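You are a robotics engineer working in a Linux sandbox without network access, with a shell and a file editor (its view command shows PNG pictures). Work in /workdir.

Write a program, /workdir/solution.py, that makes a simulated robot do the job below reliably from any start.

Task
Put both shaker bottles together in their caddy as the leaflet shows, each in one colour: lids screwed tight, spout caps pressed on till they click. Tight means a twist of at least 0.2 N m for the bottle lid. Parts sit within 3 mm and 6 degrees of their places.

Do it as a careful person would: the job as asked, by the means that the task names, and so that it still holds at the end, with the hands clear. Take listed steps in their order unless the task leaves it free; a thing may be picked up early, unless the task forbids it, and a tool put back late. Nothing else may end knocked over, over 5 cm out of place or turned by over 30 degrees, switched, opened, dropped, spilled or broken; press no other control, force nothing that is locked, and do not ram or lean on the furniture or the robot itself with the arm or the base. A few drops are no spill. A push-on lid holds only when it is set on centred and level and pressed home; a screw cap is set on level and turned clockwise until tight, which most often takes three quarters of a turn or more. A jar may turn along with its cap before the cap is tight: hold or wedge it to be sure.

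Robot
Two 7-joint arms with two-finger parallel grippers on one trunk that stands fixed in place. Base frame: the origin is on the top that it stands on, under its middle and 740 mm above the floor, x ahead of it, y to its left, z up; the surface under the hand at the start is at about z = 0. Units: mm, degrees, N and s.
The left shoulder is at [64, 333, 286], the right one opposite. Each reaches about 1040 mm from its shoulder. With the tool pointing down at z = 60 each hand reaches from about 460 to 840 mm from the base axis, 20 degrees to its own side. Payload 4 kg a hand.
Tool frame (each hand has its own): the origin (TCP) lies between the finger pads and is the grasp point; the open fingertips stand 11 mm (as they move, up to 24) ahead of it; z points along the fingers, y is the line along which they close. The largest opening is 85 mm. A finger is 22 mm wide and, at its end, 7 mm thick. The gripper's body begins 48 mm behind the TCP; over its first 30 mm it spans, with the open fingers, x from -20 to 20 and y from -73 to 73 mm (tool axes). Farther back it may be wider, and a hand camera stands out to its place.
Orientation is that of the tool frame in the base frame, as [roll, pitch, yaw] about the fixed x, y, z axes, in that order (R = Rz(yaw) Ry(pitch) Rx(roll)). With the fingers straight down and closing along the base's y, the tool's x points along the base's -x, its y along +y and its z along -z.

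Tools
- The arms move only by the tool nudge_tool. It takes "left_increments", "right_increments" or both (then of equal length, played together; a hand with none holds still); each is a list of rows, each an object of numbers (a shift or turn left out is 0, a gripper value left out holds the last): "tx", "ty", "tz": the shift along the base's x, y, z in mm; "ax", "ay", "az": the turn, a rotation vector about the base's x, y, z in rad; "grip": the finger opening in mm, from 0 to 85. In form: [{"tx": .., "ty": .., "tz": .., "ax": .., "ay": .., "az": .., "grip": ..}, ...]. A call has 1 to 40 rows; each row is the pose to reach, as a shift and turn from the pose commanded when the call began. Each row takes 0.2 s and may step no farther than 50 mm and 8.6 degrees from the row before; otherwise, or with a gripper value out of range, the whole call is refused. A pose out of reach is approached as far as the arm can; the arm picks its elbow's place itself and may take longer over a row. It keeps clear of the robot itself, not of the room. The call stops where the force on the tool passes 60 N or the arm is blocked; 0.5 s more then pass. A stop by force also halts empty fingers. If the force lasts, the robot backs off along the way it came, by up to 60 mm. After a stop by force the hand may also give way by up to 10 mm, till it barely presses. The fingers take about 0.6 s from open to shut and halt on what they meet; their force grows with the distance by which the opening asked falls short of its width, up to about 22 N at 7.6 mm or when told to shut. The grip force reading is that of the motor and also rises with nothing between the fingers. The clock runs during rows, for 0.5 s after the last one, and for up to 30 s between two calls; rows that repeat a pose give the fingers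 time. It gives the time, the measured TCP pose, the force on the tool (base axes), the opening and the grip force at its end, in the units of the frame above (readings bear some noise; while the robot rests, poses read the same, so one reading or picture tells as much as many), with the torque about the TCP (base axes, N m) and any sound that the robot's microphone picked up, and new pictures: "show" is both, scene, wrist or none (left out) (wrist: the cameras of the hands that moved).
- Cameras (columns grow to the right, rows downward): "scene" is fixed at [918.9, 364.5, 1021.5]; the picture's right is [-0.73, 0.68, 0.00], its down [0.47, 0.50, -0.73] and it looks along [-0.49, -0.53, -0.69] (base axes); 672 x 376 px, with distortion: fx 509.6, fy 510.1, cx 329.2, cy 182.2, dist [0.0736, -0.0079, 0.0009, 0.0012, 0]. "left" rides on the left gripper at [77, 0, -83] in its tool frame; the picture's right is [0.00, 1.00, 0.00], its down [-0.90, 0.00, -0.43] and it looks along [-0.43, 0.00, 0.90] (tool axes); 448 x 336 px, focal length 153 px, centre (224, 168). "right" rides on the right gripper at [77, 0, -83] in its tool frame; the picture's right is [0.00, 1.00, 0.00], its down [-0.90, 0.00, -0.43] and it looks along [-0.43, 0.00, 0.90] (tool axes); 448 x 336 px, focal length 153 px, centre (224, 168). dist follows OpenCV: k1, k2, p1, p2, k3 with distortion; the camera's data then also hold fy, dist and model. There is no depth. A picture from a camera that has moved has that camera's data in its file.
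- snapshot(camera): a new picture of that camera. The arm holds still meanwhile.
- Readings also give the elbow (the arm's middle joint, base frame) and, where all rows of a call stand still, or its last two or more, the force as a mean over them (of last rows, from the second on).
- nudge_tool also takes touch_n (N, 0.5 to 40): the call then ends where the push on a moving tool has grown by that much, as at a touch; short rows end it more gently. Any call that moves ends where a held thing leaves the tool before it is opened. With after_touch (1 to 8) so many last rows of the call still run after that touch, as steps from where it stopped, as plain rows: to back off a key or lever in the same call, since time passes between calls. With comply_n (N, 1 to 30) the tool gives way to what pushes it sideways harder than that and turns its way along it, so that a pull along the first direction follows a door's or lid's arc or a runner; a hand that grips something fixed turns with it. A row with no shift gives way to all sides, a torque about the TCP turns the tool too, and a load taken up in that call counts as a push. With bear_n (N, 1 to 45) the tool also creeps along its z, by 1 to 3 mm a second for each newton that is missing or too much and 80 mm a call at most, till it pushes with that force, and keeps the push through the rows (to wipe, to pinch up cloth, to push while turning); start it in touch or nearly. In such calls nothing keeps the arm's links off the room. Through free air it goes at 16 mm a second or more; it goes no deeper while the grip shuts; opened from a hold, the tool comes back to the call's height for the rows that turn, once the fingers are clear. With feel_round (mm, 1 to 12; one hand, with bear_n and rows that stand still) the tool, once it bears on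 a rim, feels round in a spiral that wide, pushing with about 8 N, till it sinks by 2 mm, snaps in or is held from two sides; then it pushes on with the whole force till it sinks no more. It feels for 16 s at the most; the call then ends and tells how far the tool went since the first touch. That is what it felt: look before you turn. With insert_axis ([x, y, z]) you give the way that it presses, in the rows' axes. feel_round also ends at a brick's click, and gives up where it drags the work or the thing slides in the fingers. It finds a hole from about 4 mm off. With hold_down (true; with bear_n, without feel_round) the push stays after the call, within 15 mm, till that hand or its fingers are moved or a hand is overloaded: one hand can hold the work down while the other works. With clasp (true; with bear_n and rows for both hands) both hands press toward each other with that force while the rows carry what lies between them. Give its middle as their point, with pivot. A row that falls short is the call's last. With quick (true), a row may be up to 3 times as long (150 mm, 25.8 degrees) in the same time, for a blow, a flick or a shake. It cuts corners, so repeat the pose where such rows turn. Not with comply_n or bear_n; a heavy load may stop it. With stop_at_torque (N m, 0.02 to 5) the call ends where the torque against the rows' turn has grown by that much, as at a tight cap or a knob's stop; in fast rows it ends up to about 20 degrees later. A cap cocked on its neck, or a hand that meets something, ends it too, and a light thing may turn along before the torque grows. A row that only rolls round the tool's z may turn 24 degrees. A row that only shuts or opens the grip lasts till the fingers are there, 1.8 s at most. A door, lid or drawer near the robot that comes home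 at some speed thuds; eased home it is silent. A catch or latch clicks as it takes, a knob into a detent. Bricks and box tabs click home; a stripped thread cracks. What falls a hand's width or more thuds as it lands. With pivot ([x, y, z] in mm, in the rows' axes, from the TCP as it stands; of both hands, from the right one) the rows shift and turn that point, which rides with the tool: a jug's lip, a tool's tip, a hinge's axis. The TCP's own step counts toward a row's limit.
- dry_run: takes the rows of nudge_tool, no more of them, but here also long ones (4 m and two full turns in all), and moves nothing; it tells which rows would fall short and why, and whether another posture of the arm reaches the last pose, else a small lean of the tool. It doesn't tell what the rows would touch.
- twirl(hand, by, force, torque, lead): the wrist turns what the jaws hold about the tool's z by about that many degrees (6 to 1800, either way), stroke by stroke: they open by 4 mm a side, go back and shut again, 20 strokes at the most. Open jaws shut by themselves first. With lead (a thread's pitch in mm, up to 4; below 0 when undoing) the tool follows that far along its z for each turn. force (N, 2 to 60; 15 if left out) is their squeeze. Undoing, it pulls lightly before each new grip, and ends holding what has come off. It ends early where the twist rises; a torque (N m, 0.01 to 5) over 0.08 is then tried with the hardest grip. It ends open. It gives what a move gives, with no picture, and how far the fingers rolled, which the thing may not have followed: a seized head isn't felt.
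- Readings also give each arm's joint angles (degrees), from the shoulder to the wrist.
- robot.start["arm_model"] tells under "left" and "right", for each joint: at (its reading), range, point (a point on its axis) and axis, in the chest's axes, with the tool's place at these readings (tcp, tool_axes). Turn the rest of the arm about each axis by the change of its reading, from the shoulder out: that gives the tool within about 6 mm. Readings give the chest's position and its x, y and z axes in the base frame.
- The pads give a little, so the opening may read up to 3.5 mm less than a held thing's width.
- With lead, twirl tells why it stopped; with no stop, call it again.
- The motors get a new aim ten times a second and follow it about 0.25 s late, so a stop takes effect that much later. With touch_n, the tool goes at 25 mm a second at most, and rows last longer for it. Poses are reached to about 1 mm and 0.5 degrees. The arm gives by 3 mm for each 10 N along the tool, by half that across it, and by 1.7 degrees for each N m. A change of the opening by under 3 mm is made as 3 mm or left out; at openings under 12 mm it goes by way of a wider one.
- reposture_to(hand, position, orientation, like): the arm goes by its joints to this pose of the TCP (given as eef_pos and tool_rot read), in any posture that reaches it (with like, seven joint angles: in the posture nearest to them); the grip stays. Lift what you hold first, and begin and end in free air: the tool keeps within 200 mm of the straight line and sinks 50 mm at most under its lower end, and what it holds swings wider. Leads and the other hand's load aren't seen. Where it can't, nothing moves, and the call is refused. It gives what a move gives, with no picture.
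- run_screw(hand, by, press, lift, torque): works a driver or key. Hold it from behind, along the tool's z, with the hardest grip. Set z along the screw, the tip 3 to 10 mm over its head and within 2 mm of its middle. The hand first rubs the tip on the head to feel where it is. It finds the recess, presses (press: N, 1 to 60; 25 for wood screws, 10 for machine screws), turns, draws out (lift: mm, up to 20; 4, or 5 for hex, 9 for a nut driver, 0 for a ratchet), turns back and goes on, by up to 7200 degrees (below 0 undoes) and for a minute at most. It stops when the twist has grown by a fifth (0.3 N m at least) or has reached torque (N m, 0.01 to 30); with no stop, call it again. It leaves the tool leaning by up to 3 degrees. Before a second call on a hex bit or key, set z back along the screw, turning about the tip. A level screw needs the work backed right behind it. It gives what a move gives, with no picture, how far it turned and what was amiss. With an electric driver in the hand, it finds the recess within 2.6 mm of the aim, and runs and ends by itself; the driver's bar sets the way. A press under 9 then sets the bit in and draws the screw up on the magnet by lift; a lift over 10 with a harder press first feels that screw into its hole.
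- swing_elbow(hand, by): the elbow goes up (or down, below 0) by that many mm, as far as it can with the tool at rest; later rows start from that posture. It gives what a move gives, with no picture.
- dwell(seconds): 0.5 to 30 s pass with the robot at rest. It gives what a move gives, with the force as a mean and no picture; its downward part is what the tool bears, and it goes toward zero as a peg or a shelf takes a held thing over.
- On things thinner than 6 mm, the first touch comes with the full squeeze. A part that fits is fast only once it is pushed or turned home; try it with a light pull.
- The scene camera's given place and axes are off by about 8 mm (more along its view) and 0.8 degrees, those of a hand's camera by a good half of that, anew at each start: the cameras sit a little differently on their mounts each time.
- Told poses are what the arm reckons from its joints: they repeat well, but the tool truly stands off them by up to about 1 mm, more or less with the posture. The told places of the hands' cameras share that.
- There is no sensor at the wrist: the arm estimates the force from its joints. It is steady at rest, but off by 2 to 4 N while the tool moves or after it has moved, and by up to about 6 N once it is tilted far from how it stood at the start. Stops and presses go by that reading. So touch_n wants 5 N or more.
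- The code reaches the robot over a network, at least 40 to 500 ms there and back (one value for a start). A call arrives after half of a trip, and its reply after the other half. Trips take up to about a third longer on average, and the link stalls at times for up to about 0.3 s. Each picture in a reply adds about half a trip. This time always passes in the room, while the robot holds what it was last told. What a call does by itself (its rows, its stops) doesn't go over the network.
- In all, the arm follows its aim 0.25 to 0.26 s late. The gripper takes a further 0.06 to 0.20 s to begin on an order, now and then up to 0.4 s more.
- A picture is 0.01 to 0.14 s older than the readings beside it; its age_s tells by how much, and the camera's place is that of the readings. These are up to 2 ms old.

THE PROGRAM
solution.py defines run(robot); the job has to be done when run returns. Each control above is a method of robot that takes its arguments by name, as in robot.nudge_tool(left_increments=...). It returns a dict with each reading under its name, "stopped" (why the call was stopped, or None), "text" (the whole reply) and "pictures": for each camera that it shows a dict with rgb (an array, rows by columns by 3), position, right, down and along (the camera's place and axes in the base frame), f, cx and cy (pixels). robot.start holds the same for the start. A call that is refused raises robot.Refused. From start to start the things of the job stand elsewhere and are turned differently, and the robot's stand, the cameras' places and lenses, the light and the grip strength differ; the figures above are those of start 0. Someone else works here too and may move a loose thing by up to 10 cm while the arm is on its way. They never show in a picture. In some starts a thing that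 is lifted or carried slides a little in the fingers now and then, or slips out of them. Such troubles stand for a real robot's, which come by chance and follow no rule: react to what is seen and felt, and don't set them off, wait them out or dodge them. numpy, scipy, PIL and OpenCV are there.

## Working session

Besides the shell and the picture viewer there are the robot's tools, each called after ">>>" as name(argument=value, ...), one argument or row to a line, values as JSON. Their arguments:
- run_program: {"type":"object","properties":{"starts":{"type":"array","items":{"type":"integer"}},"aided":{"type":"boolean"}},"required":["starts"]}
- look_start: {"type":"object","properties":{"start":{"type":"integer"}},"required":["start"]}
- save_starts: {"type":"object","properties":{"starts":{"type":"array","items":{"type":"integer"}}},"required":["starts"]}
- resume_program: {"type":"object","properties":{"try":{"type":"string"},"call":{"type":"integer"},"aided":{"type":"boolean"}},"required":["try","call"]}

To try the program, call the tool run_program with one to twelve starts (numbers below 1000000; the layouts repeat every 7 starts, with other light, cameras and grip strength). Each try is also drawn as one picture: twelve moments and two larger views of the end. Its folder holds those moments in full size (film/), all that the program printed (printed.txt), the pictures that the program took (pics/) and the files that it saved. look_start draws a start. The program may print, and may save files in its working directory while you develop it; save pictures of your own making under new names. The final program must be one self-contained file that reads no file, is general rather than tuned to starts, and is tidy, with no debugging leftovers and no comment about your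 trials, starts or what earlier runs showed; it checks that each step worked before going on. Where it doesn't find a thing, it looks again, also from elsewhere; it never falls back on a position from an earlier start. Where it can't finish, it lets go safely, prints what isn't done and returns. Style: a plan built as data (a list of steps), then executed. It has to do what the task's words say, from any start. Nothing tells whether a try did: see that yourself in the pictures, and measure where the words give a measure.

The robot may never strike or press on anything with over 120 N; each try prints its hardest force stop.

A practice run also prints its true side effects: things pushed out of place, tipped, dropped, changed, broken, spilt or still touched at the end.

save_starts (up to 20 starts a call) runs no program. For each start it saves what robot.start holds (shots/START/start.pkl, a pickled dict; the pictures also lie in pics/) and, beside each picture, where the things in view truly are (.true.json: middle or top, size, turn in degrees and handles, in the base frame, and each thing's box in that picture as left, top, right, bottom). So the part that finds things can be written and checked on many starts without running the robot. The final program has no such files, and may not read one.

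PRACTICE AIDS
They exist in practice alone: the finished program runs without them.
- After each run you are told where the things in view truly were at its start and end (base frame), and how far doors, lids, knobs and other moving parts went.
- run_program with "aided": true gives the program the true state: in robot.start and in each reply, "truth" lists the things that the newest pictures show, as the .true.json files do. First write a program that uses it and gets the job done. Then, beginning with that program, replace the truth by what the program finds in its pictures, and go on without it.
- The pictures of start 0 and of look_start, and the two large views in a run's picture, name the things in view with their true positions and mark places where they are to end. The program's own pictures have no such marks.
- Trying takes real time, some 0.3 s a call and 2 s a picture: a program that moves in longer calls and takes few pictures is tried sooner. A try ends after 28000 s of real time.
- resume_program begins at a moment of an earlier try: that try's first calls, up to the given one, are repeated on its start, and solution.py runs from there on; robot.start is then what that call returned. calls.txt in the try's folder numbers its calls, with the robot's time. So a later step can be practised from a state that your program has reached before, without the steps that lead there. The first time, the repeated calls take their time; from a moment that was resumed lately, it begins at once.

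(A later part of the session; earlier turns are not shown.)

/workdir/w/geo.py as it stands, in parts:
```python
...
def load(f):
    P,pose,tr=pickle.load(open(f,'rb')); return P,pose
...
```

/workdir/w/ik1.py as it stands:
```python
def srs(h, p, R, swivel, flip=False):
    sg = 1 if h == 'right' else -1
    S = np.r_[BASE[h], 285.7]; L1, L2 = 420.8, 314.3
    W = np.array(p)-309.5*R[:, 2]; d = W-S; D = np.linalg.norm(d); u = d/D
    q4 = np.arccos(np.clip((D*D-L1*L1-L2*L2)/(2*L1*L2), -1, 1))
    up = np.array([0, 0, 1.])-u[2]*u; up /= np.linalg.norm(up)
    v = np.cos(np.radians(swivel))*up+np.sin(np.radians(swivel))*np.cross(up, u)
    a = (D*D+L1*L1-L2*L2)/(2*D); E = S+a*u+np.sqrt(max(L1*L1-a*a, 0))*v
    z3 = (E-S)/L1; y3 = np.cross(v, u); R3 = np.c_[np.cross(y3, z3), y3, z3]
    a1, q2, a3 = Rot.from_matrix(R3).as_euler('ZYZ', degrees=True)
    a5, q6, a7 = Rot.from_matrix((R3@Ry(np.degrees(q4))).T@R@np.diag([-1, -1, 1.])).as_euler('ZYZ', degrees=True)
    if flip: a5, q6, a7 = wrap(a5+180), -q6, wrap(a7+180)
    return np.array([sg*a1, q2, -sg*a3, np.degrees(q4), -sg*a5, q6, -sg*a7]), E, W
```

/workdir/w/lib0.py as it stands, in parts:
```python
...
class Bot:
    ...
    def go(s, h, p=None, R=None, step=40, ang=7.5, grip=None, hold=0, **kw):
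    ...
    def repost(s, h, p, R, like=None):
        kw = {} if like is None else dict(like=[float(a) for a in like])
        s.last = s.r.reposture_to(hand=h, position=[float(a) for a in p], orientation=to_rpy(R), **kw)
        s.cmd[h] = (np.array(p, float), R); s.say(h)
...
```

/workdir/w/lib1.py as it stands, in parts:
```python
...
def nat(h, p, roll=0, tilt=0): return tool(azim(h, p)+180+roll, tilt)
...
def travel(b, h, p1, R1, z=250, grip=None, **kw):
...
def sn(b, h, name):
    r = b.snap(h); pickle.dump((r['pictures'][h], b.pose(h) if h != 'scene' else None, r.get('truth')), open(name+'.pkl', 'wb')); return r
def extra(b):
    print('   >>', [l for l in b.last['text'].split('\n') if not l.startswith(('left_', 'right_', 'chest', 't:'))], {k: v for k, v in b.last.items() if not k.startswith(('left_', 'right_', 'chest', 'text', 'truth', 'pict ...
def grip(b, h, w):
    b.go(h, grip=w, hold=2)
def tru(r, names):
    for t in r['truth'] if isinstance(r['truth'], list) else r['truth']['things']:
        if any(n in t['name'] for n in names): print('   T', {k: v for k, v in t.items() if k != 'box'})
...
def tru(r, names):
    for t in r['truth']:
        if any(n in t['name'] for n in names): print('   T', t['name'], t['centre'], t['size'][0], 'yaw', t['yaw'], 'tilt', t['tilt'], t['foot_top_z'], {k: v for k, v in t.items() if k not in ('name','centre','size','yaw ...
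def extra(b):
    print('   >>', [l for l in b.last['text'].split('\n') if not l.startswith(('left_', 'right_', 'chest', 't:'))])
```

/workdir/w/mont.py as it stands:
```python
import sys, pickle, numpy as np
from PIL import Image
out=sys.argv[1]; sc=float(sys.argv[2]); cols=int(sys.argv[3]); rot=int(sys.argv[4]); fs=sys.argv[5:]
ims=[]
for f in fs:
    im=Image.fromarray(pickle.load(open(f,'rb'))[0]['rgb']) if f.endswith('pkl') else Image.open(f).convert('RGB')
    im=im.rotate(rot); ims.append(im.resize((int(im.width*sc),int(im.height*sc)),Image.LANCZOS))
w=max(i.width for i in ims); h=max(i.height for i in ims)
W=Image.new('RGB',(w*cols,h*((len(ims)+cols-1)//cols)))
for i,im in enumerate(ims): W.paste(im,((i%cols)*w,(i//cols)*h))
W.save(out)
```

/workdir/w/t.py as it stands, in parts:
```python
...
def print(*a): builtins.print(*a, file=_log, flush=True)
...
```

```bash
cd /workdir; cat runs/013_start21/log.txt | sed -e 's/ q \[.*\]//' | cut -c1-190 | grep -v "shaker bottle \[21" | awk 'NR<8 || /T bottle lid \[19/ || /T shaker/ || /, 150\.|149\.|151\.|!!/ || NR>140'
```

```text
left t 158.6 [198.2, -257.8, 121.8] [-180.0, 0.1, 25.0] F [-1.3, 1.0, 2.4] T [-0.11, -0.12, 0.18] w 70.7 gf 0.1 None
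right t 158.6 [197.9, -258.6, 61.8] [-180.0, 60.0, -4.9] F [-0.7, -1.3, 1.1] T [0.13, -0.35, -0.23] w 49.3 gf 21.2 None
left t 160.0 [197.8, -258.9, 121.9] [-180.0, 0.1, 25.0] F [-0.8, 1.7, 1.3] T [-0.31, -0.11, 0.13] w 66.8 gf 0.0 None
left t 161.7 [197.8, -258.8, 122.0] [-179.9, 0.1, 25.0] F [-0.6, 1.9, 1.4] T [-0.34, -0.07, 0.12] w 52.8 gf 22.3 None
left t 163.6 [197.8, -258.6, 121.7] [-179.9, 0.1, 5.1] F [-1.1, 2.9, 3.7] T [-0.43, -0.05, 0.05] w 52.8 gf 22.4 None
      R [-0.9, -1.6, 1.0] [0.16, -0.36, -0.27] None
left t 166.4 [197.6, -258.1, 121.9] [-179.8, 0.1, -15.0] F [0.0, 1.8, 3.7] T [-0.19, -0.08, -0.1] w 52.8 gf 21.9 None
   T shaker bottle [198.0, -259.0, 58.0] 51.0 yaw -171.0 tilt 0 [10.0, 106.0] {}
   T bottle lid [198.0, -258.0, 117.0] 53.0 yaw 33.0 tilt 0 [100.0, 135.0] {}
   T shaker bottle [199.0, -259.0, 58.0] 51.0 yaw -171.0 tilt 0 [10.0, 106.0] {}
   T bottle lid [199.0, -259.0, 116.0] 53.0 yaw -22.0 tilt 0 [99.0, 134.0] {}
   T shaker bottle [198.0, -258.0, 58.0] 51.0 yaw -171.0 tilt 0 [10.0, 106.0] {}
   T bottle lid [198.0, -258.0, 116.0] 53.0 yaw -77.0 tilt 0 [99.0, 134.0] {}
   T shaker bottle [198.0, -259.0, 58.0] 51.0 yaw -171.0 tilt 0 [10.0, 106.0] {}
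   T bottle lid [198.0, -259.0, 115.0] 53.0 yaw -132.0 tilt 0 [98.0, 133.0] {}
   T shaker bottle [198.0, -259.0, 58.0] 51.0 yaw -171.0 tilt 0 [10.0, 106.0] {}
   T bottle lid [198.0, -259.0, 115.0] 53.0 yaw 174.0 tilt 0 [97.0, 132.0] {}
   T shaker bottle [198.0, -258.0, 58.0] 51.0 yaw -171.0 tilt 0 [10.0, 106.0] {}
   T bottle lid [198.0, -258.0, 114.0] 53.0 yaw 119.0 tilt 0 [96.0, 131.0] {}
   T shaker bottle [198.0, -259.0, 58.0] 51.0 yaw -171.0 tilt 0 [10.0, 106.0] {}
   T bottle lid [198.0, -259.0, 114.0] 53.0 yaw 64.0 tilt 0 [96.0, 131.0] {}
   T shaker bottle [198.0, -259.0, 58.0] 51.0 yaw -171.0 tilt 0 [10.0, 106.0] {}
   T bottle lid [198.0, -259.0, 113.0] 53.0 yaw 9.0 tilt 0 [95.0, 131.0] {}
   T shaker bottle [198.0, -259.0, 58.0] 51.0 yaw -171.0 tilt 0 [10.0, 106.0] {}
   T bottle lid [198.0, -259.0, 112.0] 53.0 yaw -46.0 tilt 0 [95.0, 130.0] {}
   T shaker bottle [199.0, -259.0, 58.0] 51.0 yaw -172.0 tilt 0 [10.0, 106.0] {}
   T bottle lid [199.0, -258.0, 112.0] 53.0 yaw -93.0 tilt 0 [94.0, 129.0] {}
   T shaker bottle [199.0, -259.0, 58.0] 51.0 yaw -172.0 tilt 0 [10.0, 106.0] {}
   T bottle lid [159.0, 37.0, 22.0] 60.0 yaw 87.0 tilt 0 [4.0, 39.0] {}
   T bottle lid [199.0, -259.0, 112.0] 53.0 yaw -93.0 tilt 0 [94.0, 129.0] {}
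   T bottle lid tray [232.0, -12.0, 8.0] 190.0 yaw 87.0 tilt 0 [0.0, 16.0] {}
left t 282.0 [197.7, -258.7, 116.2] [-179.8, -0.1, -30.0] F [-0.1, 0.5, 1.8] T [-0.05, -0.01, -0.1] w 66.1 gf 0.0 None
left t 283.7 [197.9, -259.0, 115.9] [-180.0, -0.2, 25.1] F [-1.4, 0.9, 1.1] T [-0.16, -0.18, 0.02] w 66.1 gf 0.1 None
left t 285.7 [197.8, -258.8, 115.9] [-179.9, -0.3, 24.9] F [-1.6, 1.3, 0.9] T [-0.15, -0.19, 0.01] w 52.8 gf 22.1 None
left t 287.6 [198.5, -258.2, 116.1] [-179.9, -0.3, 6.1] F [1.4, 3.2, 2.4] T [-0.31, 0.02, 0.44] w 52.5 gf 20.6 None
      R [-2.5, -2.6, 0.2] [0.17, -0.17, -0.75] None
left t 289.6 [197.7, -258.3, 116.5] [-179.7, 0.0, -14.6] F [0.9, 2.4, 1.5] T [-0.37, -0.09, 0.0] w 51.4 gf 19.5 None
      R [-1.5, 0.0, 0.3] [0.04, -0.21, -0.08] None
left t 291.2 [197.4, -258.4, 116.5] [-180.0, 0.1, -29.2] F [1.0, 5.2, 2.9] T [-0.46, -0.05, 0.47] w 52.8 gf 21.9 None
      R [-2.0, -3.9, 0.8] [0.21, -0.37, -0.61] None
   T shaker bottle [198.0, -259.0, 58.0] 51.0 yaw -172.0 tilt 0 [10.0, 106.0] {}
   T bottle lid [159.0, 37.0, 22.0] 60.0 yaw 87.0 tilt 0 [4.0, 39.0] {}
   T bottle lid [198.0, -259.0, 112.0] 53.0 yaw -93.0 tilt 0 [94.0, 129.0] {}
   T bottle lid tray [232.0, -12.0, 8.0] 190.0 yaw 87.0 tilt 0 [0.0, 16.0] {}
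left t 293.0 [197.3, -258.5, 116.5] [-180.0, 0.1, -30.2] F [-0.3, 2.9, 1.4] T [-0.41, -0.02, -0.05] w 66.1 gf 0.0 None
left t 294.8 [197.9, -258.6, 115.4] [179.8, 0.0, 25.2] F [-1.8, 0.9, 0.7] T [-0.12, -0.22, 0.06] w 66.1 gf 0.0 None
```

```bash
cd /workdir; cat runs/013_start21/log.txt | sed -e 's/ q \[.*\]//' | cut -c1-190 | grep -v "   T " | paste -sd' ' | sed -e 's/left t/\n/g' | sed -e 's/  */ /g' | tail -42
```

```text
 219.4 [197.9, -258.9, 119.2] [-180.0, -0.1, 24.9] F [-2.0, -0.4, 2.3] T [0.05, -0.27, 0.1] w 52.8 gf 21.4 None 
 221.4 [197.9, -258.7, 119.0] [180.0, -0.1, 5.1] F [-0.7, 1.9, 2.2] T [-0.3, 0.08, 0.05] w 52.8 gf 21.6 None R [0.3, -3.3, 0.5] [0.23, -0.22, -0.57] None 
 223.4 [197.8, -258.4, 118.8] [-180.0, -0.1, -14.8] F [-0.2, 1.7, 1.7] T [-0.2, 0.11, 0.04] w 52.8 gf 22.2 None R [0.1, -3.0, 0.4] [0.21, -0.19, -0.51] None 
 225.0 [198.0, -258.2, 118.6] [-180.0, -0.1, -30.0] F [-1.3, 1.7, 1.3] T [-0.32, -0.15, 0.08] w 52.8 gf 21.6 None R [0.0, -3.0, 0.7] [0.19, -0.25, -0.49] None 
 226.7 [197.7, -258.3, 119.9] [-180.0, -0.1, -30.0] F [-1.5, 1.7, 0.5] T [-0.31, -0.06, 0.07] w 66.5 gf 0.0 None 
 228.5 [197.9, -258.7, 118.9] [-179.9, 0.1, 25.2] F [-1.3, 2.7, 2.9] T [-0.44, -0.11, 0.02] w 66.5 gf 0.1 None 
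 230.2 [197.8, -258.8, 118.7] [179.9, 0.0, 25.1] F [-1.5, 1.9, 2.9] T [-0.32, -0.11, 0.11] w 52.8 gf 21.8 None 
 232.2 [197.9, -258.7, 118.5] [179.9, 0.0, 5.0] F [-1.4, 2.2, 2.2] T [-0.47, -0.18, -0.05] w 52.8 gf 21.8 None R [-0.1, -3.0, 0.7] [0.21, -0.25, -0.51] None 
 234.2 [197.9, -258.1, 118.3] [179.9, 0.0, -15.0] F [0.0, 1.8, 1.0] T [-0.24, 0.23, -0.02] w 52.8 gf 21.4 None R [-0.2, -2.7, 0.6] [0.2, -0.25, -0.51] None 
 236.5 [197.8, -258.3, 118.4] [-180.0, 0.0, -29.8] F [-0.9, 2.9, 2.4] T [-0.43, -0.13, 0.04] w 52.8 gf 21.1 None R [0.1, -3.8, 1.3] [0.26, -0.12, -0.52] None 
 238.2 [197.8, -258.8, 119.2] [-180.0, 0.0, -29.8] F [-1.4, 2.3, 2.1] T [-0.32, -0.14, -0.08] w 66.1 gf 0.0 None 
 240.0 [197.9, -258.6, 118.4] [179.7, -0.1, 25.4] F [-1.5, 2.4, 2.2] T [-0.33, -0.25, 0.03] w 66.1 gf 0.1 None 
 242.1 [197.7, -258.7, 118.5] [179.8, -0.1, 25.2] F [-1.4, 2.4, 2.2] T [-0.35, -0.23, 0.04] w 52.5 gf 22.3 None 
 244.1 [197.7, -258.6, 118.3] [179.9, -0.1, 5.1] F [-1.9, 1.2, 1.9] T [-0.17, -0.17, 0.06] w 52.5 gf 21.7 None R [0.0, -3.2, -0.7] [0.21, 0.0, -0.5] None 
 245.8 [197.7, -258.3, 118.1] [179.9, -0.2, -15.0] F [-1.5, 0.7, 2.1] T [-0.14, -0.13, -0.01] w 52.5 gf 22.0 None R [-0.5, -2.8, -0.5] [0.2, -0.02, -0.44] None 
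 247.4 [197.9, -258.3, 118.2] [179.9, -0.1, -29.8] F [-1.9, 1.6, 0.8] T [-0.09, -0.2, -0.02] w 52.5 gf 21.8 None R [-1.9, -2.4, 0.0] [0.15, -0.04, -0.27] None 
 249.5 [197.7, -258.8, 118.4] [-180.0, -0.1, -30.1] F [-2.3, 1.0, 0.6] T [-0.08, -0.28, 0.11] w 66.8 gf 0.0 None 
 251.2 [197.6, -258.9, 117.6] [179.7, -0.1, 25.1] F [0.1, 1.2, 1.2] T [-0.1, 0.1, 0.04] w 66.8 gf 0.0 None 
 252.9 [197.3, -258.9, 117.9] [179.9, -0.1, 24.9] F [0.2, 1.4, 0.8] T [-0.11, 0.15, -0.01] w 51.4 gf 21.6 None 
 254.9 [197.6, -258.7, 117.7] [179.9, -0.1, 5.2] F [-2.4, 2.2, 1.6] T [-0.27, -0.12, 0.06] w 51.4 gf 22.1 None R [-0.2, -2.5, 0.6] [0.11, -0.23, -0.26] None 
 256.7 [197.9, -258.4, 117.5] [179.9, -0.1, -15.0] F [-2.0, 1.8, 1.2] T [-0.04, -0.13, -0.01] w 51.4 gf 21.7 None R [0.4, -2.3, 0.2] [0.06, -0.12, -0.1] None 
 258.3 [197.5, -258.5, 117.6] [-180.0, 0.0, -30.0] F [-2.0, 3.3, 1.7] T [-0.14, -0.12, -0.09] w 51.4 gf 21.2 None R [-1.0, -2.6, 1.1] [0.11, -0.19, -0.04] None 
 260.7 [197.6, -258.6, 117.8] [-179.9, 0.0, -30.0] F [-2.3, 0.5, 1.3] T [-0.14, -0.27, -0.05] w 65.5 gf 0.0 None 
 262.5 [197.4, -259.0, 116.7] [179.8, -0.2, 25.0] F [-0.7, 1.4, -0.6] T [-0.29, -0.03, -0.07] w 65.5 gf 0.1 None 
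 264.4 [197.4, -258.9, 116.8] [179.9, -0.1, 24.8] F [-0.8, 1.3, -0.8] T [-0.24, -0.1, -0.05] w 52.1 gf 21.8 None 
 266.4 [197.3, -258.7, 116.5] [180.0, -0.2, 5.2] F [-1.9, 3.6, 2.0] T [-0.53, -0.13, 0.21] w 52.1 gf 22.1 None R [-1.3, -1.2, 0.3] [0.03, -0.28, -0.06] None 
 268.4 [197.7, -258.2, 116.8] [179.9, -0.2, -14.2] F [-0.7, 1.7, 1.9] T [-0.38, -0.05, 0.4] w 52.1 gf 21.7 None R [-1.3, -1.8, 1.5] [0.09, -0.32, -0.47] None 
 270.0 [197.6, -258.0, 116.7] [-180.0, -0.1, -29.1] F [-3.0, 3.1, 3.3] T [-0.18, -0.25, 0.4] w 52.8 gf 22.0 None R [-0.5, -4.1, 0.8] [0.06, -0.28, -0.71] None 
 271.6 [197.7, -258.6, 117.3] [180.0, -0.1, -30.1] F [-1.8, 2.2, 2.5] T [-0.36, -0.19, -0.1] w 66.1 gf 0.1 None 
 273.4 [197.1, -258.5, 115.8] [179.7, -0.1, 25.0] F [-1.1, 2.6, 0.6] T [-0.4, 0.02, -0.11] w 66.1 gf 0.2 None 
 275.0 [197.7, -258.6, 116.6] [179.9, 0.1, 25.0] F [-2.0, 2.8, 1.1] T [-0.45, -0.14, -0.1] w 52.8 gf 21.9 None 
 277.0 [198.2, -258.5, 116.7] [180.0, -0.3, 6.0] F [-1.5, 2.7, 3.1] T [-0.3, -0.03, 0.62] w 52.5 gf 20.3 None R [-0.6, -3.2, 0.5] [0.04, -0.25, -0.74] None 
 278.8 [197.5, -258.6, 117.1] [180.0, -0.3, -15.1] F [0.0, 3.1, 5.4] T [-0.15, 0.1, -0.17] w 51.4 gf 18.9 None R [-0.4, -3.1, 1.4] [-0.01, -0.34, -0.12] None 
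 280.4 [197.8, -258.2, 116.2] [-179.8, -0.1, -29.0] F [-1.4, 2.8, 2.5] T [-0.09, -0.06, 0.4] w 52.8 gf 21.5 None R [-1.0, -4.0, -0.3] [0.2, -0.21, -0.66] None 
 282.0 [197.7, -258.7, 116.2] [-179.8, -0.1, -30.0] F [-0.1, 0.5, 1.8] T [-0.05, -0.01, -0.1] w 66.1 gf 0.0 None 
 283.7 [197.9, -259.0, 115.9] [-180.0, -0.2, 25.1] F [-1.4, 0.9, 1.1] T [-0.16, -0.18, 0.02] w 66.1 gf 0.1 None 
 285.7 [197.8, -258.8, 115.9] [-179.9, -0.3, 24.9] F [-1.6, 1.3, 0.9] T [-0.15, -0.19, 0.01] w 52.8 gf 22.1 None 
 287.6 [198.5, -258.2, 116.1] [-179.9, -0.3, 6.1] F [1.4, 3.2, 2.4] T [-0.31, 0.02, 0.44] w 52.5 gf 20.6 None R [-2.5, -2.6, 0.2] [0.17, -0.17, -0.75] None 
 289.6 [197.7, -258.3, 116.5] [-179.7, 0.0, -14.6] F [0.9, 2.4, 1.5] T [-0.37, -0.09, 0.0] w 51.4 gf 19.5 None R [-1.5, 0.0, 0.3] [0.04, -0.21, -0.08] None 
 291.2 [197.4, -258.4, 116.5] [-180.0, 0.1, -29.2] F [1.0, 5.2, 2.9] T [-0.46, -0.05, 0.47] w 52.8 gf 21.9 None R [-2.0, -3.9, 0.8] [0.21, -0.37, -0.61] None 
 293.0 [197.3, -258.5, 116.5] [-180.0, 0.1, -30.2] F [-0.3, 2.9, 1.4] T [-0.41, -0.02, -0.05] w 66.1 gf 0.0 None 
 294.8 [197.9, -258.6, 115.4] [179.8, 0.0, 25.2] F [-1.8, 0.9, 0.7] T [-0.12, -0.22, 0.06] w 66.1 gf 0.0 None
```

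```bash
cd /workdir; cat > w/e9.py <<'EOF'
def run(robot):
    b = Bot(robot); L_ = 'left'; R_ = 'right'
    w = [198, -258.3]
    b.go(L_, w+[220])
    grip(b, R_, 85); p, R = b.cmd[R_]; b.go(R_, p-70*R[:, 2]); b.go(R_, p-70*R[:, 2]+[0, 0, 100])
    b.repost(R_, [300, -600, 250], nat(R_, [300, -600]), srs(R_, [300, -600, 250], nat(R_, [300, -600]), 0)[0])
    b.repost(L_, [300, -60, 200], nat(L_, [315, -60]), srs(L_, [300, -60, 200], nat(L_, [315, -60]), 0)[0])
    src = [315, -60]
    travel(b, L_, src+[80], nat(L_, src), grip=50); sn(b, L_, 'c0')
    b.go(L_, src+[29], step=10, hold=1); grip(b, L_, 0); sn(b, L_, 'c1')
    travel(b, L_, w+[129+25+20], nat(L_, w), z=200); r = sn(b, L_, 'c2'); tru(r, ['cap', 'lid'])
    b.go(L_, w+[135], step=3, touch_n=6); r = sn(b, L_, 'c3'); tru(r, ['cap']); extra(b)
    grip(b, L_, 42); r = sn(b, L_, 'c4'); tru(r, ['cap'])
    b.go(L_, w+[180]); grip(b, L_, 0); r = sn(b, L_, 'c5'); tru(r, ['cap'])
    b.go(L_, w+[140], step=3, touch_n=8); extra(b)
    for f in (15, 25, 35, 45):
        b.go(L_, bear_n=f, hold=8); extra(b); r = sn(b, L_, 'c6_%d' % f); tru(r, ['cap'])
    b.go(L_, w+[200]); r = sn(b, L_, 'c7'); tru(r, ['cap', 'lid'])
EOF
cat w/lib0.py w/kin0.py w/lib1.py w/model.py w/ik1.py w/e9.py > solution.py
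```

```text
(no output)
```

>>> resume_program(
  try="013_start21",
  call=142,
  aided=true,
)

```text
start 21: the program ran to its end; ended at 347 s after 31 calls; force stops 0; side effects: none; picture: runs/014_start21/film.png
truly, at the start (base frame, mm): bottle caddy middle [205.0, -308.0, 17.0], turned 98.0 degrees; shaker bottle middle [180.0, -595.0, 62.0], turned 90.0 degrees; mixing ball middle [290.0, -595.0, 18.0], turned 90.0 degrees; strainer grid middle [240.0, -57.0, 17.0], turned 87.0 degrees; shaker bottle middle [180.0, -685.0, 52.0], turned 90.0 degrees; mixing ball middle [290.0, -685.0, 18.0], turned 90.0 degrees; strainer grid middle [244.0, 33.0, 17.0], turned 87.0 degrees; bottle lid middle [159.0, 37.0, 22.0], turned 87.0 degrees; spout cap middle [319.0, 30.0, 12.0], turned 87.0 degrees; bottle lid middle [155.0, -53.0, 22.0], turned 87.0 degrees; spout cap middle [315.0, -60.0, 12.0], turned 87.0 degrees; bottle tray middle [230.0, -640.0, 8.0], turned 90.0 degrees; bottle lid tray middle [232.0, -12.0, 8.0], turned 87.0 degrees; napkin middle [49.0, -957.0, 18.0], its own corners [[84.0, -911.0, 1.0], [134.0, -979.0, 15.0], [20.0, -1058.0, 1.0], [-68.0, -847.0, 1.0]], 32% lying open
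truly, at the end (base frame, mm): bottle caddy middle [205.0, -308.0, 17.0], turned 98.0 degrees; shaker bottle middle [212.0, -359.0, 68.0], turned 145.0 degrees; mixing ball middle [206.0, -369.0, 29.0], turned 97.0 degrees; strainer grid middle [241.0, -51.0, 17.0], turned 89.0 degrees; shaker bottle middle [199.0, -259.0, 58.0], turned -171.0 degrees; mixing ball middle [200.0, -267.0, 29.0], turned -173.0 degrees; strainer grid middle [198.0, -259.0, 105.0], turned 72.0 degrees; bottle lid middle [158.0, 41.0, 22.0], turned 89.0 degrees; spout cap middle [318.0, 38.0, 12.0], turned 89.0 degrees; bottle lid middle [199.0, -259.0, 112.0], turned -92.0 degrees; spout cap middle [331.0, -24.0, 19.0], turned -176.0 degrees; bottle tray middle [230.0, -640.0, 8.0], turned 90.0 degrees; bottle lid tray middle [232.0, -5.0, 8.0], turned 89.0 degrees; shaker leaflet middle [-107.0, -367.0, 133.0], turned 89.0 degrees
```

```bash
cd /workdir; cat runs/014_start21/log.txt | sed -e 's/ q \[.*\]//' | cut -c1-220 | head -40; python w/mont.py w/a.png 1 3 0 runs/014_start21/c[0-4].pkl runs/014_start21/c7.pkl
```

```text
left t 296.1 [198.2, -258.5, 220.9] [179.8, 0.0, 25.0] F [-0.8, 2.9, 1.6] T [-0.34, -0.08, -0.08] w 66.1 gf 0.0 None
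right t 298.0 [197.9, -258.3, 61.7] [179.8, 60.0, -5.0] F [-0.4, -2.1, 0.3] T [0.12, -0.21, -0.3] w 85.0 gf 0.0 None
right t 299.2 [259.0, -263.2, 97.6] [-179.9, 59.8, -5.0] F [-1.6, -1.2, -0.3] T [-0.05, -0.17, -0.22] w 85.0 gf 0.0 None
right t 300.6 [258.1, -263.9, 197.5] [-180.0, 59.7, -5.0] F [-0.5, -2.3, -2.4] T [0.17, 0.01, -0.28] w 85.0 gf 0.0 None
right t 304.1 [299.5, -600.0, 250.3] [-179.8, 0.1, -48.3] F [1.2, 2.0, -0.6] T [-0.36, 0.12, -0.08] w 85.0 gf 0.1 None
left t 308.7 [299.9, -59.2, 200.3] [180.0, 0.2, -56.6] F [-2.1, 0.3, 0.9] T [-0.09, -0.31, 0.05] w 66.1 gf 0.1 None
left t 311.5 [314.9, -59.7, 79.6] [-179.9, 0.0, -56.7] F [-0.9, 1.0, 3.2] T [-0.06, -0.02, -0.03] w 50.0 gf 0.0 None
left t 314.1 [314.6, -59.8, 28.3] [-179.9, 0.1, -56.7] F [-1.1, 1.8, 1.5] T [-0.32, -0.14, 0.12] w 50.0 gf 0.1 None
left t 315.9 [314.8, -59.9, 28.6] [-179.9, 0.0, -56.7] F [-1.3, 1.9, 1.7] T [-0.33, -0.16, 0.08] w 0.0 gf 17.9 None
left t 321.1 [198.1, -258.8, 173.5] [-180.0, 0.0, -76.8] F [-2.3, 0.9, 1.7] T [-0.14, -0.38, 0.1] w 0.0 gf 17.8 None
   T bottle lid [158.0, 41.0, 22.0] 60.0 yaw 89.0 tilt 0 [4.0, 39.0] {}
   T spout cap [318.0, 38.0, 12.0] 30.0 yaw 89.0 tilt 0 [4.0, 20.0] {}
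   T bottle lid [198.0, -258.0, 112.0] 53.0 yaw -92.0 tilt 0 [94.0, 129.0] {}
   T spout cap [331.0, -24.0, 19.0] 30.0 yaw -176.0 tilt 90 [1.0, 36.0] {}
   T bottle lid tray [232.0, -5.0, 8.0] 190.0 yaw 89.0 tilt 0 [0.0, 16.0] {}
  !! left stopped stopped in row 9 (left hand): the force on the tool changed by as much as was asked; the commanded pose now lies on the row's line, as far along as the tool got err 17.6
left t 324.1 [198.3, -258.4, 152.6] [-180.0, 0.0, -76.8] F [-1.4, 2.1, 3.1] T [-0.25, -0.16, 0.04] w 0.0 gf 11.9 stopped in row 9 (left hand): the force on the tool changed by as much as was asked; the commanded pose now
   T spout cap [318.0, 38.0, 12.0] 30.0 yaw 89.0 tilt 0 [4.0, 20.0] {}
   T spout cap [331.0, -24.0, 19.0] 30.0 yaw -176.0 tilt 90 [1.0, 36.0] {}
   >> ["left joints allow a turn about the tool's z of: [50.0, -200.0]", "stopped in row 9 (left hand): the force on the tool changed by as much as was asked; the commanded pose now lies on the row's line, as far along a
left t 326.4 [198.3, -258.4, 152.6] [-180.0, 0.0, -76.8] F [-1.4, 2.0, 1.8] T [-0.31, -0.15, 0.02] w 42.0 gf 0.1 None
   T spout cap [318.0, 38.0, 12.0] 30.0 yaw 89.0 tilt 0 [4.0, 20.0] {}
   T spout cap [331.0, -24.0, 19.0] 30.0 yaw -176.0 tilt 90 [1.0, 36.0] {}
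left t 327.9 [197.8, -258.2, 179.2] [-180.0, 0.0, -76.8] F [-0.9, 1.6, 1.6] T [-0.1, -0.13, -0.08] w 42.0 gf 0.1 None
left t 329.6 [197.8, -258.5, 179.6] [-180.0, -0.1, -76.8] F [-0.9, 1.8, 2.2] T [-0.13, -0.13, -0.07] w 0.0 gf 17.8 None
   T spout cap [318.0, 38.0, 12.0] 30.0 yaw 89.0 tilt 0 [4.0, 20.0] {}
   T spout cap [331.0, -24.0, 19.0] 30.0 yaw -176.0 tilt 90 [1.0, 36.0] {}
  !! left stopped stopped in row 13 (left hand): the force on the tool changed by as much as was asked; the commanded pose now lies on the row's line, as far along as the tool got err 13.0
left t 333.4 [197.8, -258.5, 153.0] [-180.0, -0.1, -76.8] F [-2.0, -0.3, 4.4] T [-0.02, -0.25, -0.04] w 0.0 gf 11.9 stopped in row 13 (left hand): the force on the tool changed by as much as was asked; the commanded pose
   >> ["left joints allow a turn about the tool's z of: [50.0, -200.0]", "stopped in row 13 (left hand): the force on the tool changed by as much as was asked; the commanded pose now lies on the row's line, as far along 
left t 336.0 [197.8, -258.9, 152.7] [-179.9, -0.3, -76.8] F [-2.0, 1.9, 14.0] T [-0.05, -0.19, -0.01] w 0.0 gf 11.9 None
   >> ["left joints allow a turn about the tool's z of: [50.0, -200.0]"]
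   T spout cap [318.0, 38.0, 12.0] 30.0 yaw 89.0 tilt 0 [4.0, 20.0] {}
   T spout cap [331.0, -24.0, 19.0] 30.0 yaw -176.0 tilt 90 [1.0, 36.0] {}
left t 339.0 [197.9, -260.2, 152.3] [180.0, -0.5, -76.8] F [-2.4, 5.9, 24.0] T [-0.01, -0.07, -0.05] w 0.0 gf 12.7 None
   >> ["left joints allow a turn about the tool's z of: [60.0, -200.0]"]
   T spout cap [318.0, 38.0, 12.0] 30.0 yaw 89.0 tilt 0 [4.0, 20.0] {}
   T spout cap [331.0, -24.0, 19.0] 30.0 yaw -176.0 tilt 90 [1.0, 36.0] {}
left t 342.0 [197.9, -260.6, 152.2] [-179.9, -0.6, -76.8] F [-2.8, 10.0, 35.9] T [0.13, -0.16, -0.06] w 0.0 gf 12.1 None
   >> ["left joints allow a turn about the tool's z of: [60.0, -200.0]"]
```

View /workdir/w/a.png

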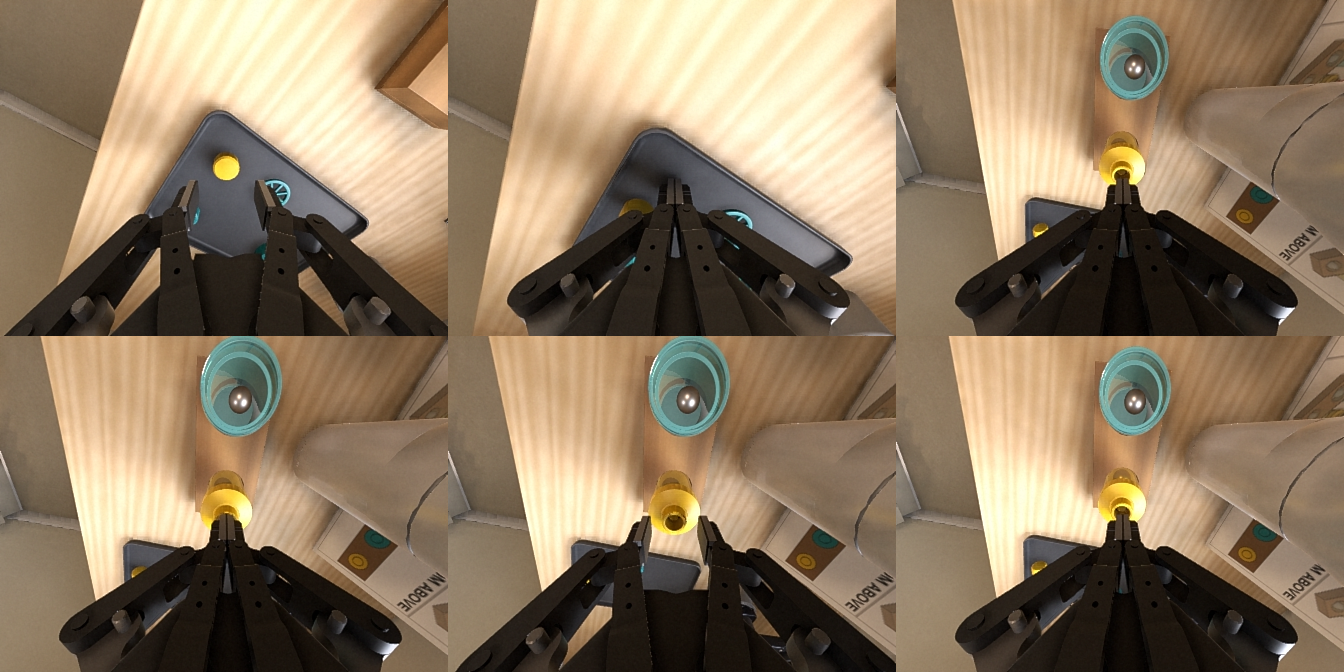

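```bash
cd /workdir; python -c "
import pickle
for n in ('c0','c1','c2'):
    P,pose,tr=pickle.load(open('runs/014_start21/%s.pkl'%n,'rb'))
    print(n,pose[0])
    for t in tr: 
        if 'centre' in t: print('  ',t['name'],t['centre'],t.get('yaw'),t.get('tilt'))
"; cat runs/014_start21/printed.txt; cat runs/014_start21/calls.txt | tail -32 | head -14
```

```text
c0 [314.9 -59.7  79.6]
   bottle caddy [205.0, -308.0, 17.0] 98.0 0
   shaker bottle [212.0, -358.0, 68.0] 145.0 0
   strainer grid [240.0, -57.0, 17.0] 87.0 0
   shaker bottle [198.0, -258.0, 58.0] -171.0 0
   mixing ball [202.0, -258.0, 29.0] 170.0 31
   strainer grid [198.0, -258.0, 105.0] 72.0 0
   bottle lid [159.0, 37.0, 22.0] 87.0 0
   spout cap [319.0, 30.0, 12.0] 87.0 0
   bottle lid [198.0, -258.0, 112.0] -92.0 0
   spout cap [315.0, -60.0, 12.0] 87.0 0
   bottle lid tray [232.0, -12.0, 8.0] 87.0 0
   bottle tray [230.0, -640.0, 8.0] 90.0 0
c1 [314.8 -59.9  28.6]
   bottle caddy [205.0, -308.0, 17.0] 98.0 0
   shaker bottle [212.0, -358.0, 68.0] 145.0 0
   strainer grid [241.0, -51.0, 17.0] 89.0 0
   shaker bottle [198.0, -258.0, 58.0] -171.0 0
   mixing ball [202.0, -258.0, 29.0] 170.0 31
   strainer grid [198.0, -258.0, 105.0] 72.0 0
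   bottle lid [158.0, 41.0, 22.0] 89.0 0
   spout cap [318.0, 38.0, 12.0] 89.0 0
   bottle lid [198.0, -258.0, 112.0] -92.0 0
   spout cap [331.0, -24.0, 19.0] -176.0 90
   bottle lid tray [232.0, -5.0, 8.0] 89.0 0
   bottle tray [230.0, -640.0, 8.0] 90.0 0
c2 [ 198.1 -258.8  173.5]
   bottle caddy [205.0, -308.0, 17.0] 98.0 0
   shaker bottle [212.0, -358.0, 68.0] 145.0 0
   mixing ball [206.0, -369.0, 29.0] 97.0 40
   strainer grid [241.0, -51.0, 17.0] 89.0 0
   shaker bottle [198.0, -258.0, 58.0] -171.0 0
   mixing ball [202.0, -258.0, 29.0] 170.0 31
   strainer grid [198.0, -258.0, 105.0] 72.0 0
   bottle lid [158.0, 41.0, 22.0] 89.0 0
   spout cap [318.0, 38.0, 12.0] 89.0 0
   bottle lid [198.0, -258.0, 112.0] -92.0 0
   spout cap [331.0, -24.0, 19.0] -176.0 90
   bottle tray [230.0, -640.0, 8.0] 90.0 0
   bottle lid tray [232.0, -5.0, 8.0] 89.0 0
   shaker leaflet [-107.0, -367.0, 133.0] 89.0 0
142 294.8 s nudge_tool
143 296.1 s nudge_tool
144 298.0 s nudge_tool
145 299.2 s nudge_tool
146 300.6 s nudge_tool
147 304.1 s reposture_to
148 308.7 s reposture_to
149 311.5 s nudge_tool
150 311.8 s snapshot
151 314.1 s nudge_tool
152 315.9 s nudge_tool
153 316.2 s snapshot
154 321.1 s nudge_tool
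155 321.4 s snapshot
```

View /workdir/runs/014_start21/film.png

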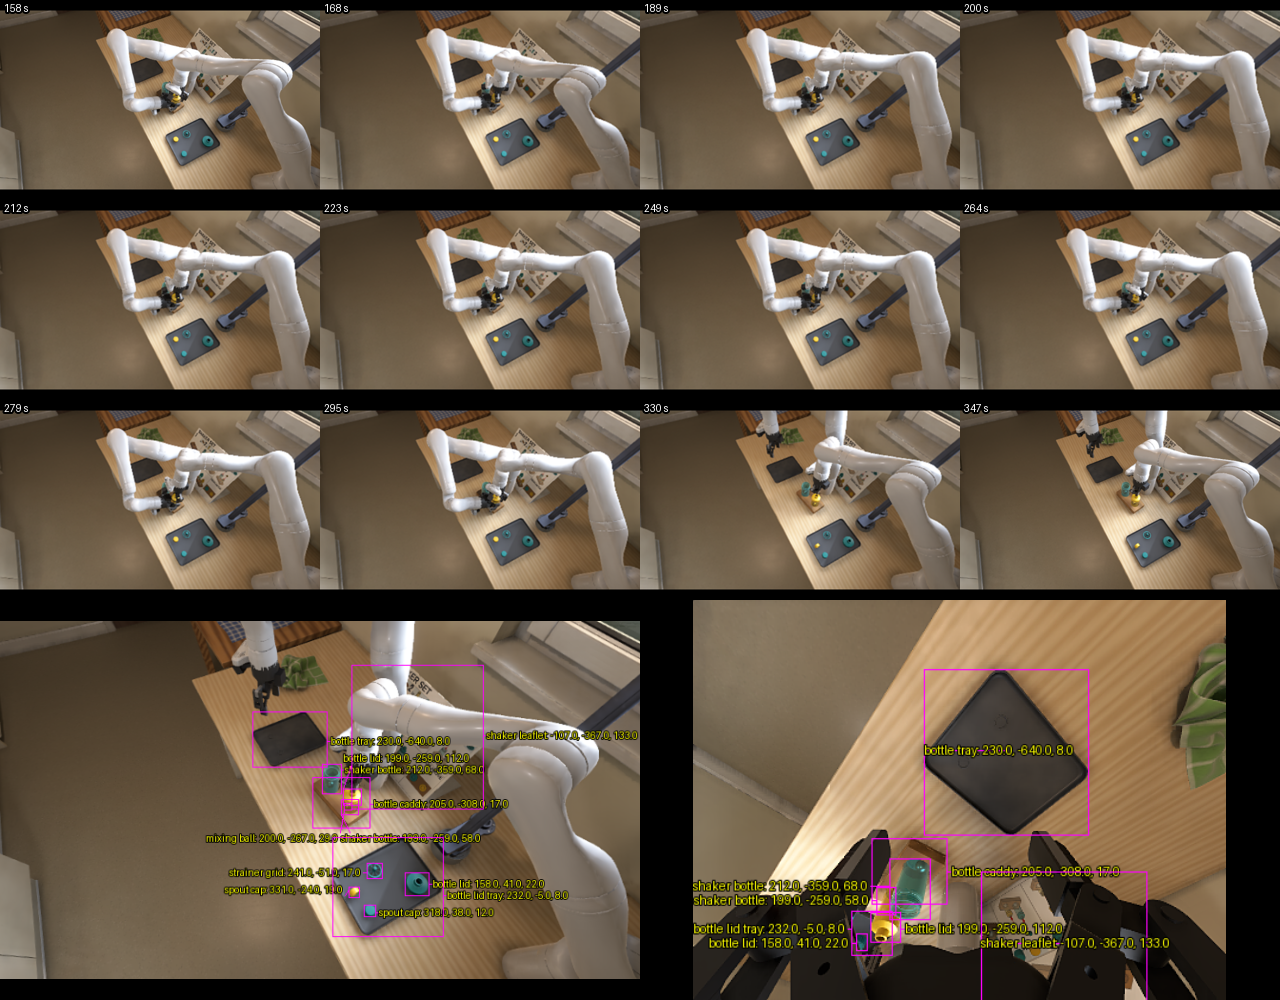

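```bash
cd /workdir; cat > w/e10.py <<'EOF'
def run(robot):
    b = Bot(robot); L_ = 'left'; R_ = 'right'
    src = [315, -60]
    b.go(L_, src+[29], step=10, hold=1); r = sn(b, L_, 'd0'); tru(r, ['cap', 'lid tray'])
    for w in (40, 34, 30, 26, 20):
        b.go(L_, grip=w); r = sn(b, L_, 'd%d' % w); tru(r, ['cap', 'lid tray'])
EOF
cat w/lib0.py w/kin0.py w/lib1.py w/model.py w/ik1.py w/e10.py > solution.py
```

```text
(no output)
```

>>> resume_program(
  try="014_start21",
  call=149,
  aided=true,
)

```text
start 21: the program ran to its end; ended at 322 s after 12 calls; force stops 0; side effects: none; picture: runs/015_start21/film.png
truly, at the start (base frame, mm): bottle caddy middle [205.0, -308.0, 17.0], turned 98.0 degrees; shaker bottle middle [180.0, -595.0, 62.0], turned 90.0 degrees; mixing ball middle [290.0, -595.0, 18.0], turned 90.0 degrees; strainer grid middle [240.0, -57.0, 17.0], turned 87.0 degrees; shaker bottle middle [180.0, -685.0, 52.0], turned 90.0 degrees; mixing ball middle [290.0, -685.0, 18.0], turned 90.0 degrees; strainer grid middle [244.0, 33.0, 17.0], turned 87.0 degrees; bottle lid middle [159.0, 37.0, 22.0], turned 87.0 degrees; spout cap middle [319.0, 30.0, 12.0], turned 87.0 degrees; bottle lid middle [155.0, -53.0, 22.0], turned 87.0 degrees; spout cap middle [315.0, -60.0, 12.0], turned 87.0 degrees; bottle tray middle [230.0, -640.0, 8.0], turned 90.0 degrees; bottle lid tray middle [232.0, -12.0, 8.0], turned 87.0 degrees; napkin middle [49.0, -957.0, 18.0], its own corners [[84.0, -911.0, 1.0], [134.0, -979.0, 15.0], [20.0, -1058.0, 1.0], [-68.0, -847.0, 1.0]], 32% lying open
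truly, at the end (base frame, mm): bottle caddy middle [205.0, -308.0, 17.0], turned 98.0 degrees; shaker bottle middle [212.0, -358.0, 68.0], turned 145.0 degrees; strainer grid middle [241.0, -54.0, 17.0], turned 88.0 degrees; shaker bottle middle [198.0, -258.0, 58.0], turned -171.0 degrees; mixing ball middle [202.0, -258.0, 29.0], turned 170.0 degrees; bottle lid middle [159.0, 39.0, 22.0], turned 88.0 degrees; spout cap middle [319.0, 33.0, 12.0], turned 88.0 degrees; bottle lid middle [198.0, -258.0, 112.0], turned -92.0 degrees; spout cap middle [332.0, -25.0, 19.0], turned -167.0 degrees; bottle lid tray middle [232.0, -9.0, 8.0], turned 88.0 degrees; bottle tray middle [230.0, -640.0, 8.0], turned 90.0 degrees
```

```bash
cd /workdir; cat runs/015_start21/log.txt | sed -e 's/ q \[.*\]//' | cut -c1-220 | head -40; python w/mont.py w/a.png 1 3 0 runs/015_start21/d{0,40,34,30,26,20}.pkl
```

```text
left t 313.7 [314.7, -60.4, 28.9] [-179.9, 0.0, -56.7] F [0.3, 0.4, 0.6] T [0.04, 0.04, -0.12] w 50.0 gf 0.0 None
   T spout cap [319.0, 33.0, 12.0] 30.0 yaw 88.0 tilt 0 [4.0, 20.0] {}
   T spout cap [332.0, -25.0, 19.0] 30.0 yaw -167.0 tilt 90 [1.0, 36.0] {}
   T bottle lid tray [232.0, -9.0, 8.0] 190.0 yaw 88.0 tilt 0 [0.0, 16.0] {}
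left t 315.3 [314.8, -60.5, 29.0] [-179.9, 0.0, -56.7] F [0.3, 0.4, 0.7] T [0.04, 0.05, -0.12] w 39.9 gf 0.1 None
   T spout cap [319.0, 33.0, 12.0] 30.0 yaw 88.0 tilt 0 [4.0, 20.0] {}
   T spout cap [332.0, -25.0, 19.0] 30.0 yaw -167.0 tilt 90 [1.0, 36.0] {}
   T bottle lid tray [232.0, -9.0, 8.0] 190.0 yaw 88.0 tilt 0 [0.0, 16.0] {}
left t 316.9 [314.7, -60.4, 29.0] [-179.9, 0.0, -56.7] F [0.3, 0.3, 0.6] T [0.06, 0.04, -0.12] w 33.9 gf 0.0 None
   T spout cap [319.0, 33.0, 12.0] 30.0 yaw 88.0 tilt 0 [4.0, 20.0] {}
   T spout cap [332.0, -25.0, 19.0] 30.0 yaw -167.0 tilt 90 [1.0, 36.0] {}
   T bottle lid tray [232.0, -9.0, 8.0] 190.0 yaw 88.0 tilt 0 [0.0, 16.0] {}
left t 318.3 [314.7, -60.4, 29.0] [-179.9, 0.0, -56.7] F [0.4, 0.3, 0.6] T [0.05, 0.06, -0.12] w 30.1 gf 0.2 None
   T spout cap [319.0, 33.0, 12.0] 30.0 yaw 88.0 tilt 0 [4.0, 20.0] {}
   T spout cap [332.0, -25.0, 19.0] 30.0 yaw -167.0 tilt 90 [1.0, 36.0] {}
   T bottle lid tray [232.0, -9.0, 8.0] 190.0 yaw 88.0 tilt 0 [0.0, 16.0] {}
left t 319.9 [314.7, -60.4, 29.0] [-179.9, 0.0, -56.7] F [0.4, 0.4, 0.7] T [0.05, 0.05, -0.12] w 25.9 gf 0.1 None
   T spout cap [319.0, 33.0, 12.0] 30.0 yaw 88.0 tilt 0 [4.0, 20.0] {}
   T spout cap [332.0, -25.0, 19.0] 30.0 yaw -167.0 tilt 90 [1.0, 36.0] {}
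   T bottle lid tray [232.0, -9.0, 8.0] 190.0 yaw 88.0 tilt 0 [0.0, 16.0] {}
left t 321.7 [314.7, -60.4, 29.0] [-179.9, 0.0, -56.7] F [0.4, 0.3, 0.7] T [0.05, 0.06, -0.12] w 19.9 gf 0.1 None
   T spout cap [319.0, 33.0, 12.0] 30.0 yaw 88.0 tilt 0 [4.0, 20.0] {}
   T spout cap [332.0, -25.0, 19.0] 30.0 yaw -167.0 tilt 90 [1.0, 36.0] {}
   T bottle lid tray [232.0, -9.0, 8.0] 190.0 yaw 88.0 tilt 0 [0.0, 16.0] {}
```

View /workdir/w/a.png

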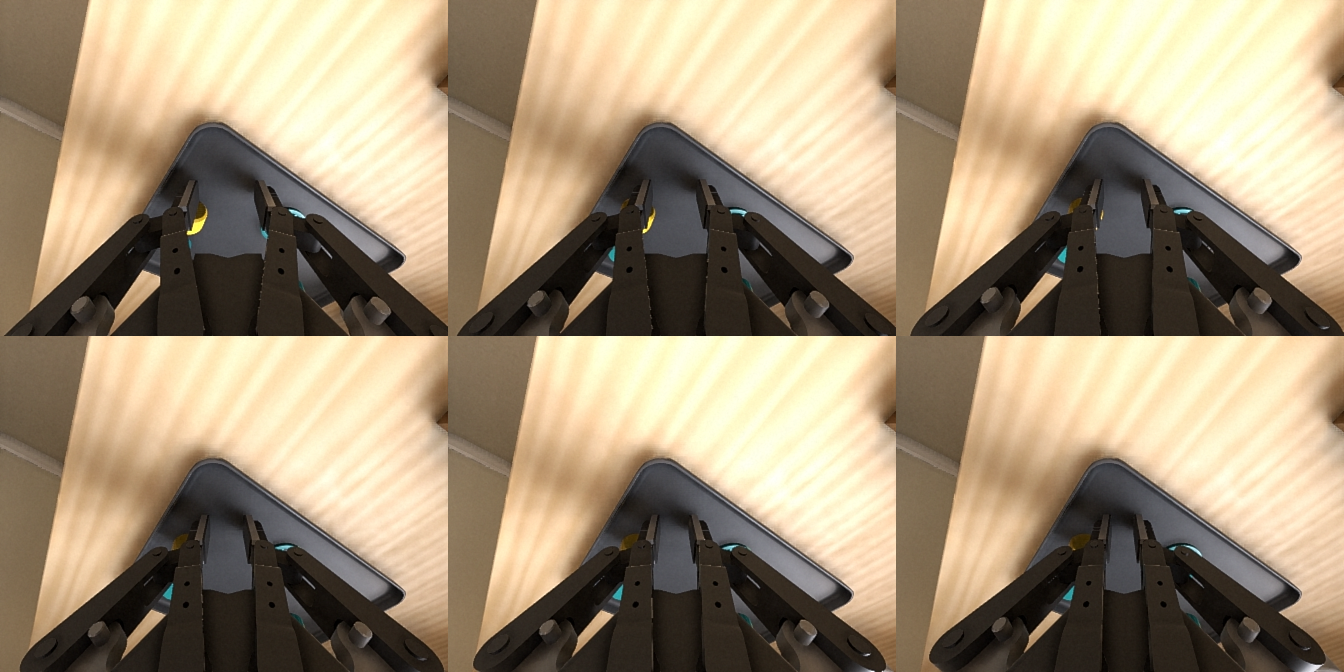

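```bash
cd /workdir; cat > w/e10.py <<'EOF'
def run(robot):
    b = Bot(robot); L_ = 'left'; R_ = 'right'
    src = [315, -60]
    for z in (79, 70, 60, 50, 43, 36):
        b.go(L_, src+[z], step=10); r = sn(b, L_, 'd%d' % z); tru(r, ['cap', 'lid tray'])
EOF
cat w/lib0.py w/kin0.py w/lib1.py w/model.py w/ik1.py w/e10.py > solution.py
```

```text
(no output)
```

>>> resume_program(
  try="014_start21",
  call=149,
  aided=true,
)

```text
start 21: the program ran to its end; ended at 320 s after 12 calls; force stops 0; side effects: shaker cap is still touched; picture: runs/016_start21/film.png
truly, at the start (base frame, mm): bottle caddy middle [205.0, -308.0, 17.0], turned 98.0 degrees; shaker bottle middle [180.0, -595.0, 62.0], turned 90.0 degrees; mixing ball middle [290.0, -595.0, 18.0], turned 90.0 degrees; strainer grid middle [240.0, -57.0, 17.0], turned 87.0 degrees; shaker bottle middle [180.0, -685.0, 52.0], turned 90.0 degrees; mixing ball middle [290.0, -685.0, 18.0], turned 90.0 degrees; strainer grid middle [244.0, 33.0, 17.0], turned 87.0 degrees; bottle lid middle [159.0, 37.0, 22.0], turned 87.0 degrees; spout cap middle [319.0, 30.0, 12.0], turned 87.0 degrees; bottle lid middle [155.0, -53.0, 22.0], turned 87.0 degrees; spout cap middle [315.0, -60.0, 12.0], turned 87.0 degrees; bottle tray middle [230.0, -640.0, 8.0], turned 90.0 degrees; bottle lid tray middle [232.0, -12.0, 8.0], turned 87.0 degrees; napkin middle [49.0, -957.0, 18.0], its own corners [[84.0, -911.0, 1.0], [134.0, -979.0, 15.0], [20.0, -1058.0, 1.0], [-68.0, -847.0, 1.0]], 32% lying open
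truly, at the end (base frame, mm): bottle caddy middle [205.0, -308.0, 17.0], turned 98.0 degrees; shaker bottle middle [212.0, -358.0, 68.0], turned 145.0 degrees; strainer grid middle [240.0, -57.0, 17.0], turned 87.0 degrees; shaker bottle middle [198.0, -258.0, 58.0], turned -171.0 degrees; mixing ball middle [202.0, -258.0, 29.0], turned 170.0 degrees; bottle lid middle [159.0, 37.0, 22.0], turned 87.0 degrees; spout cap middle [319.0, 30.0, 12.0], turned 87.0 degrees; bottle lid middle [198.0, -258.0, 112.0], turned -92.0 degrees; spout cap middle [337.0, -22.0, 12.0], turned 82.0 degrees; bottle lid tray middle [232.0, -12.0, 8.0], turned 87.0 degrees; bottle tray middle [230.0, -640.0, 8.0], turned 90.0 degrees
```

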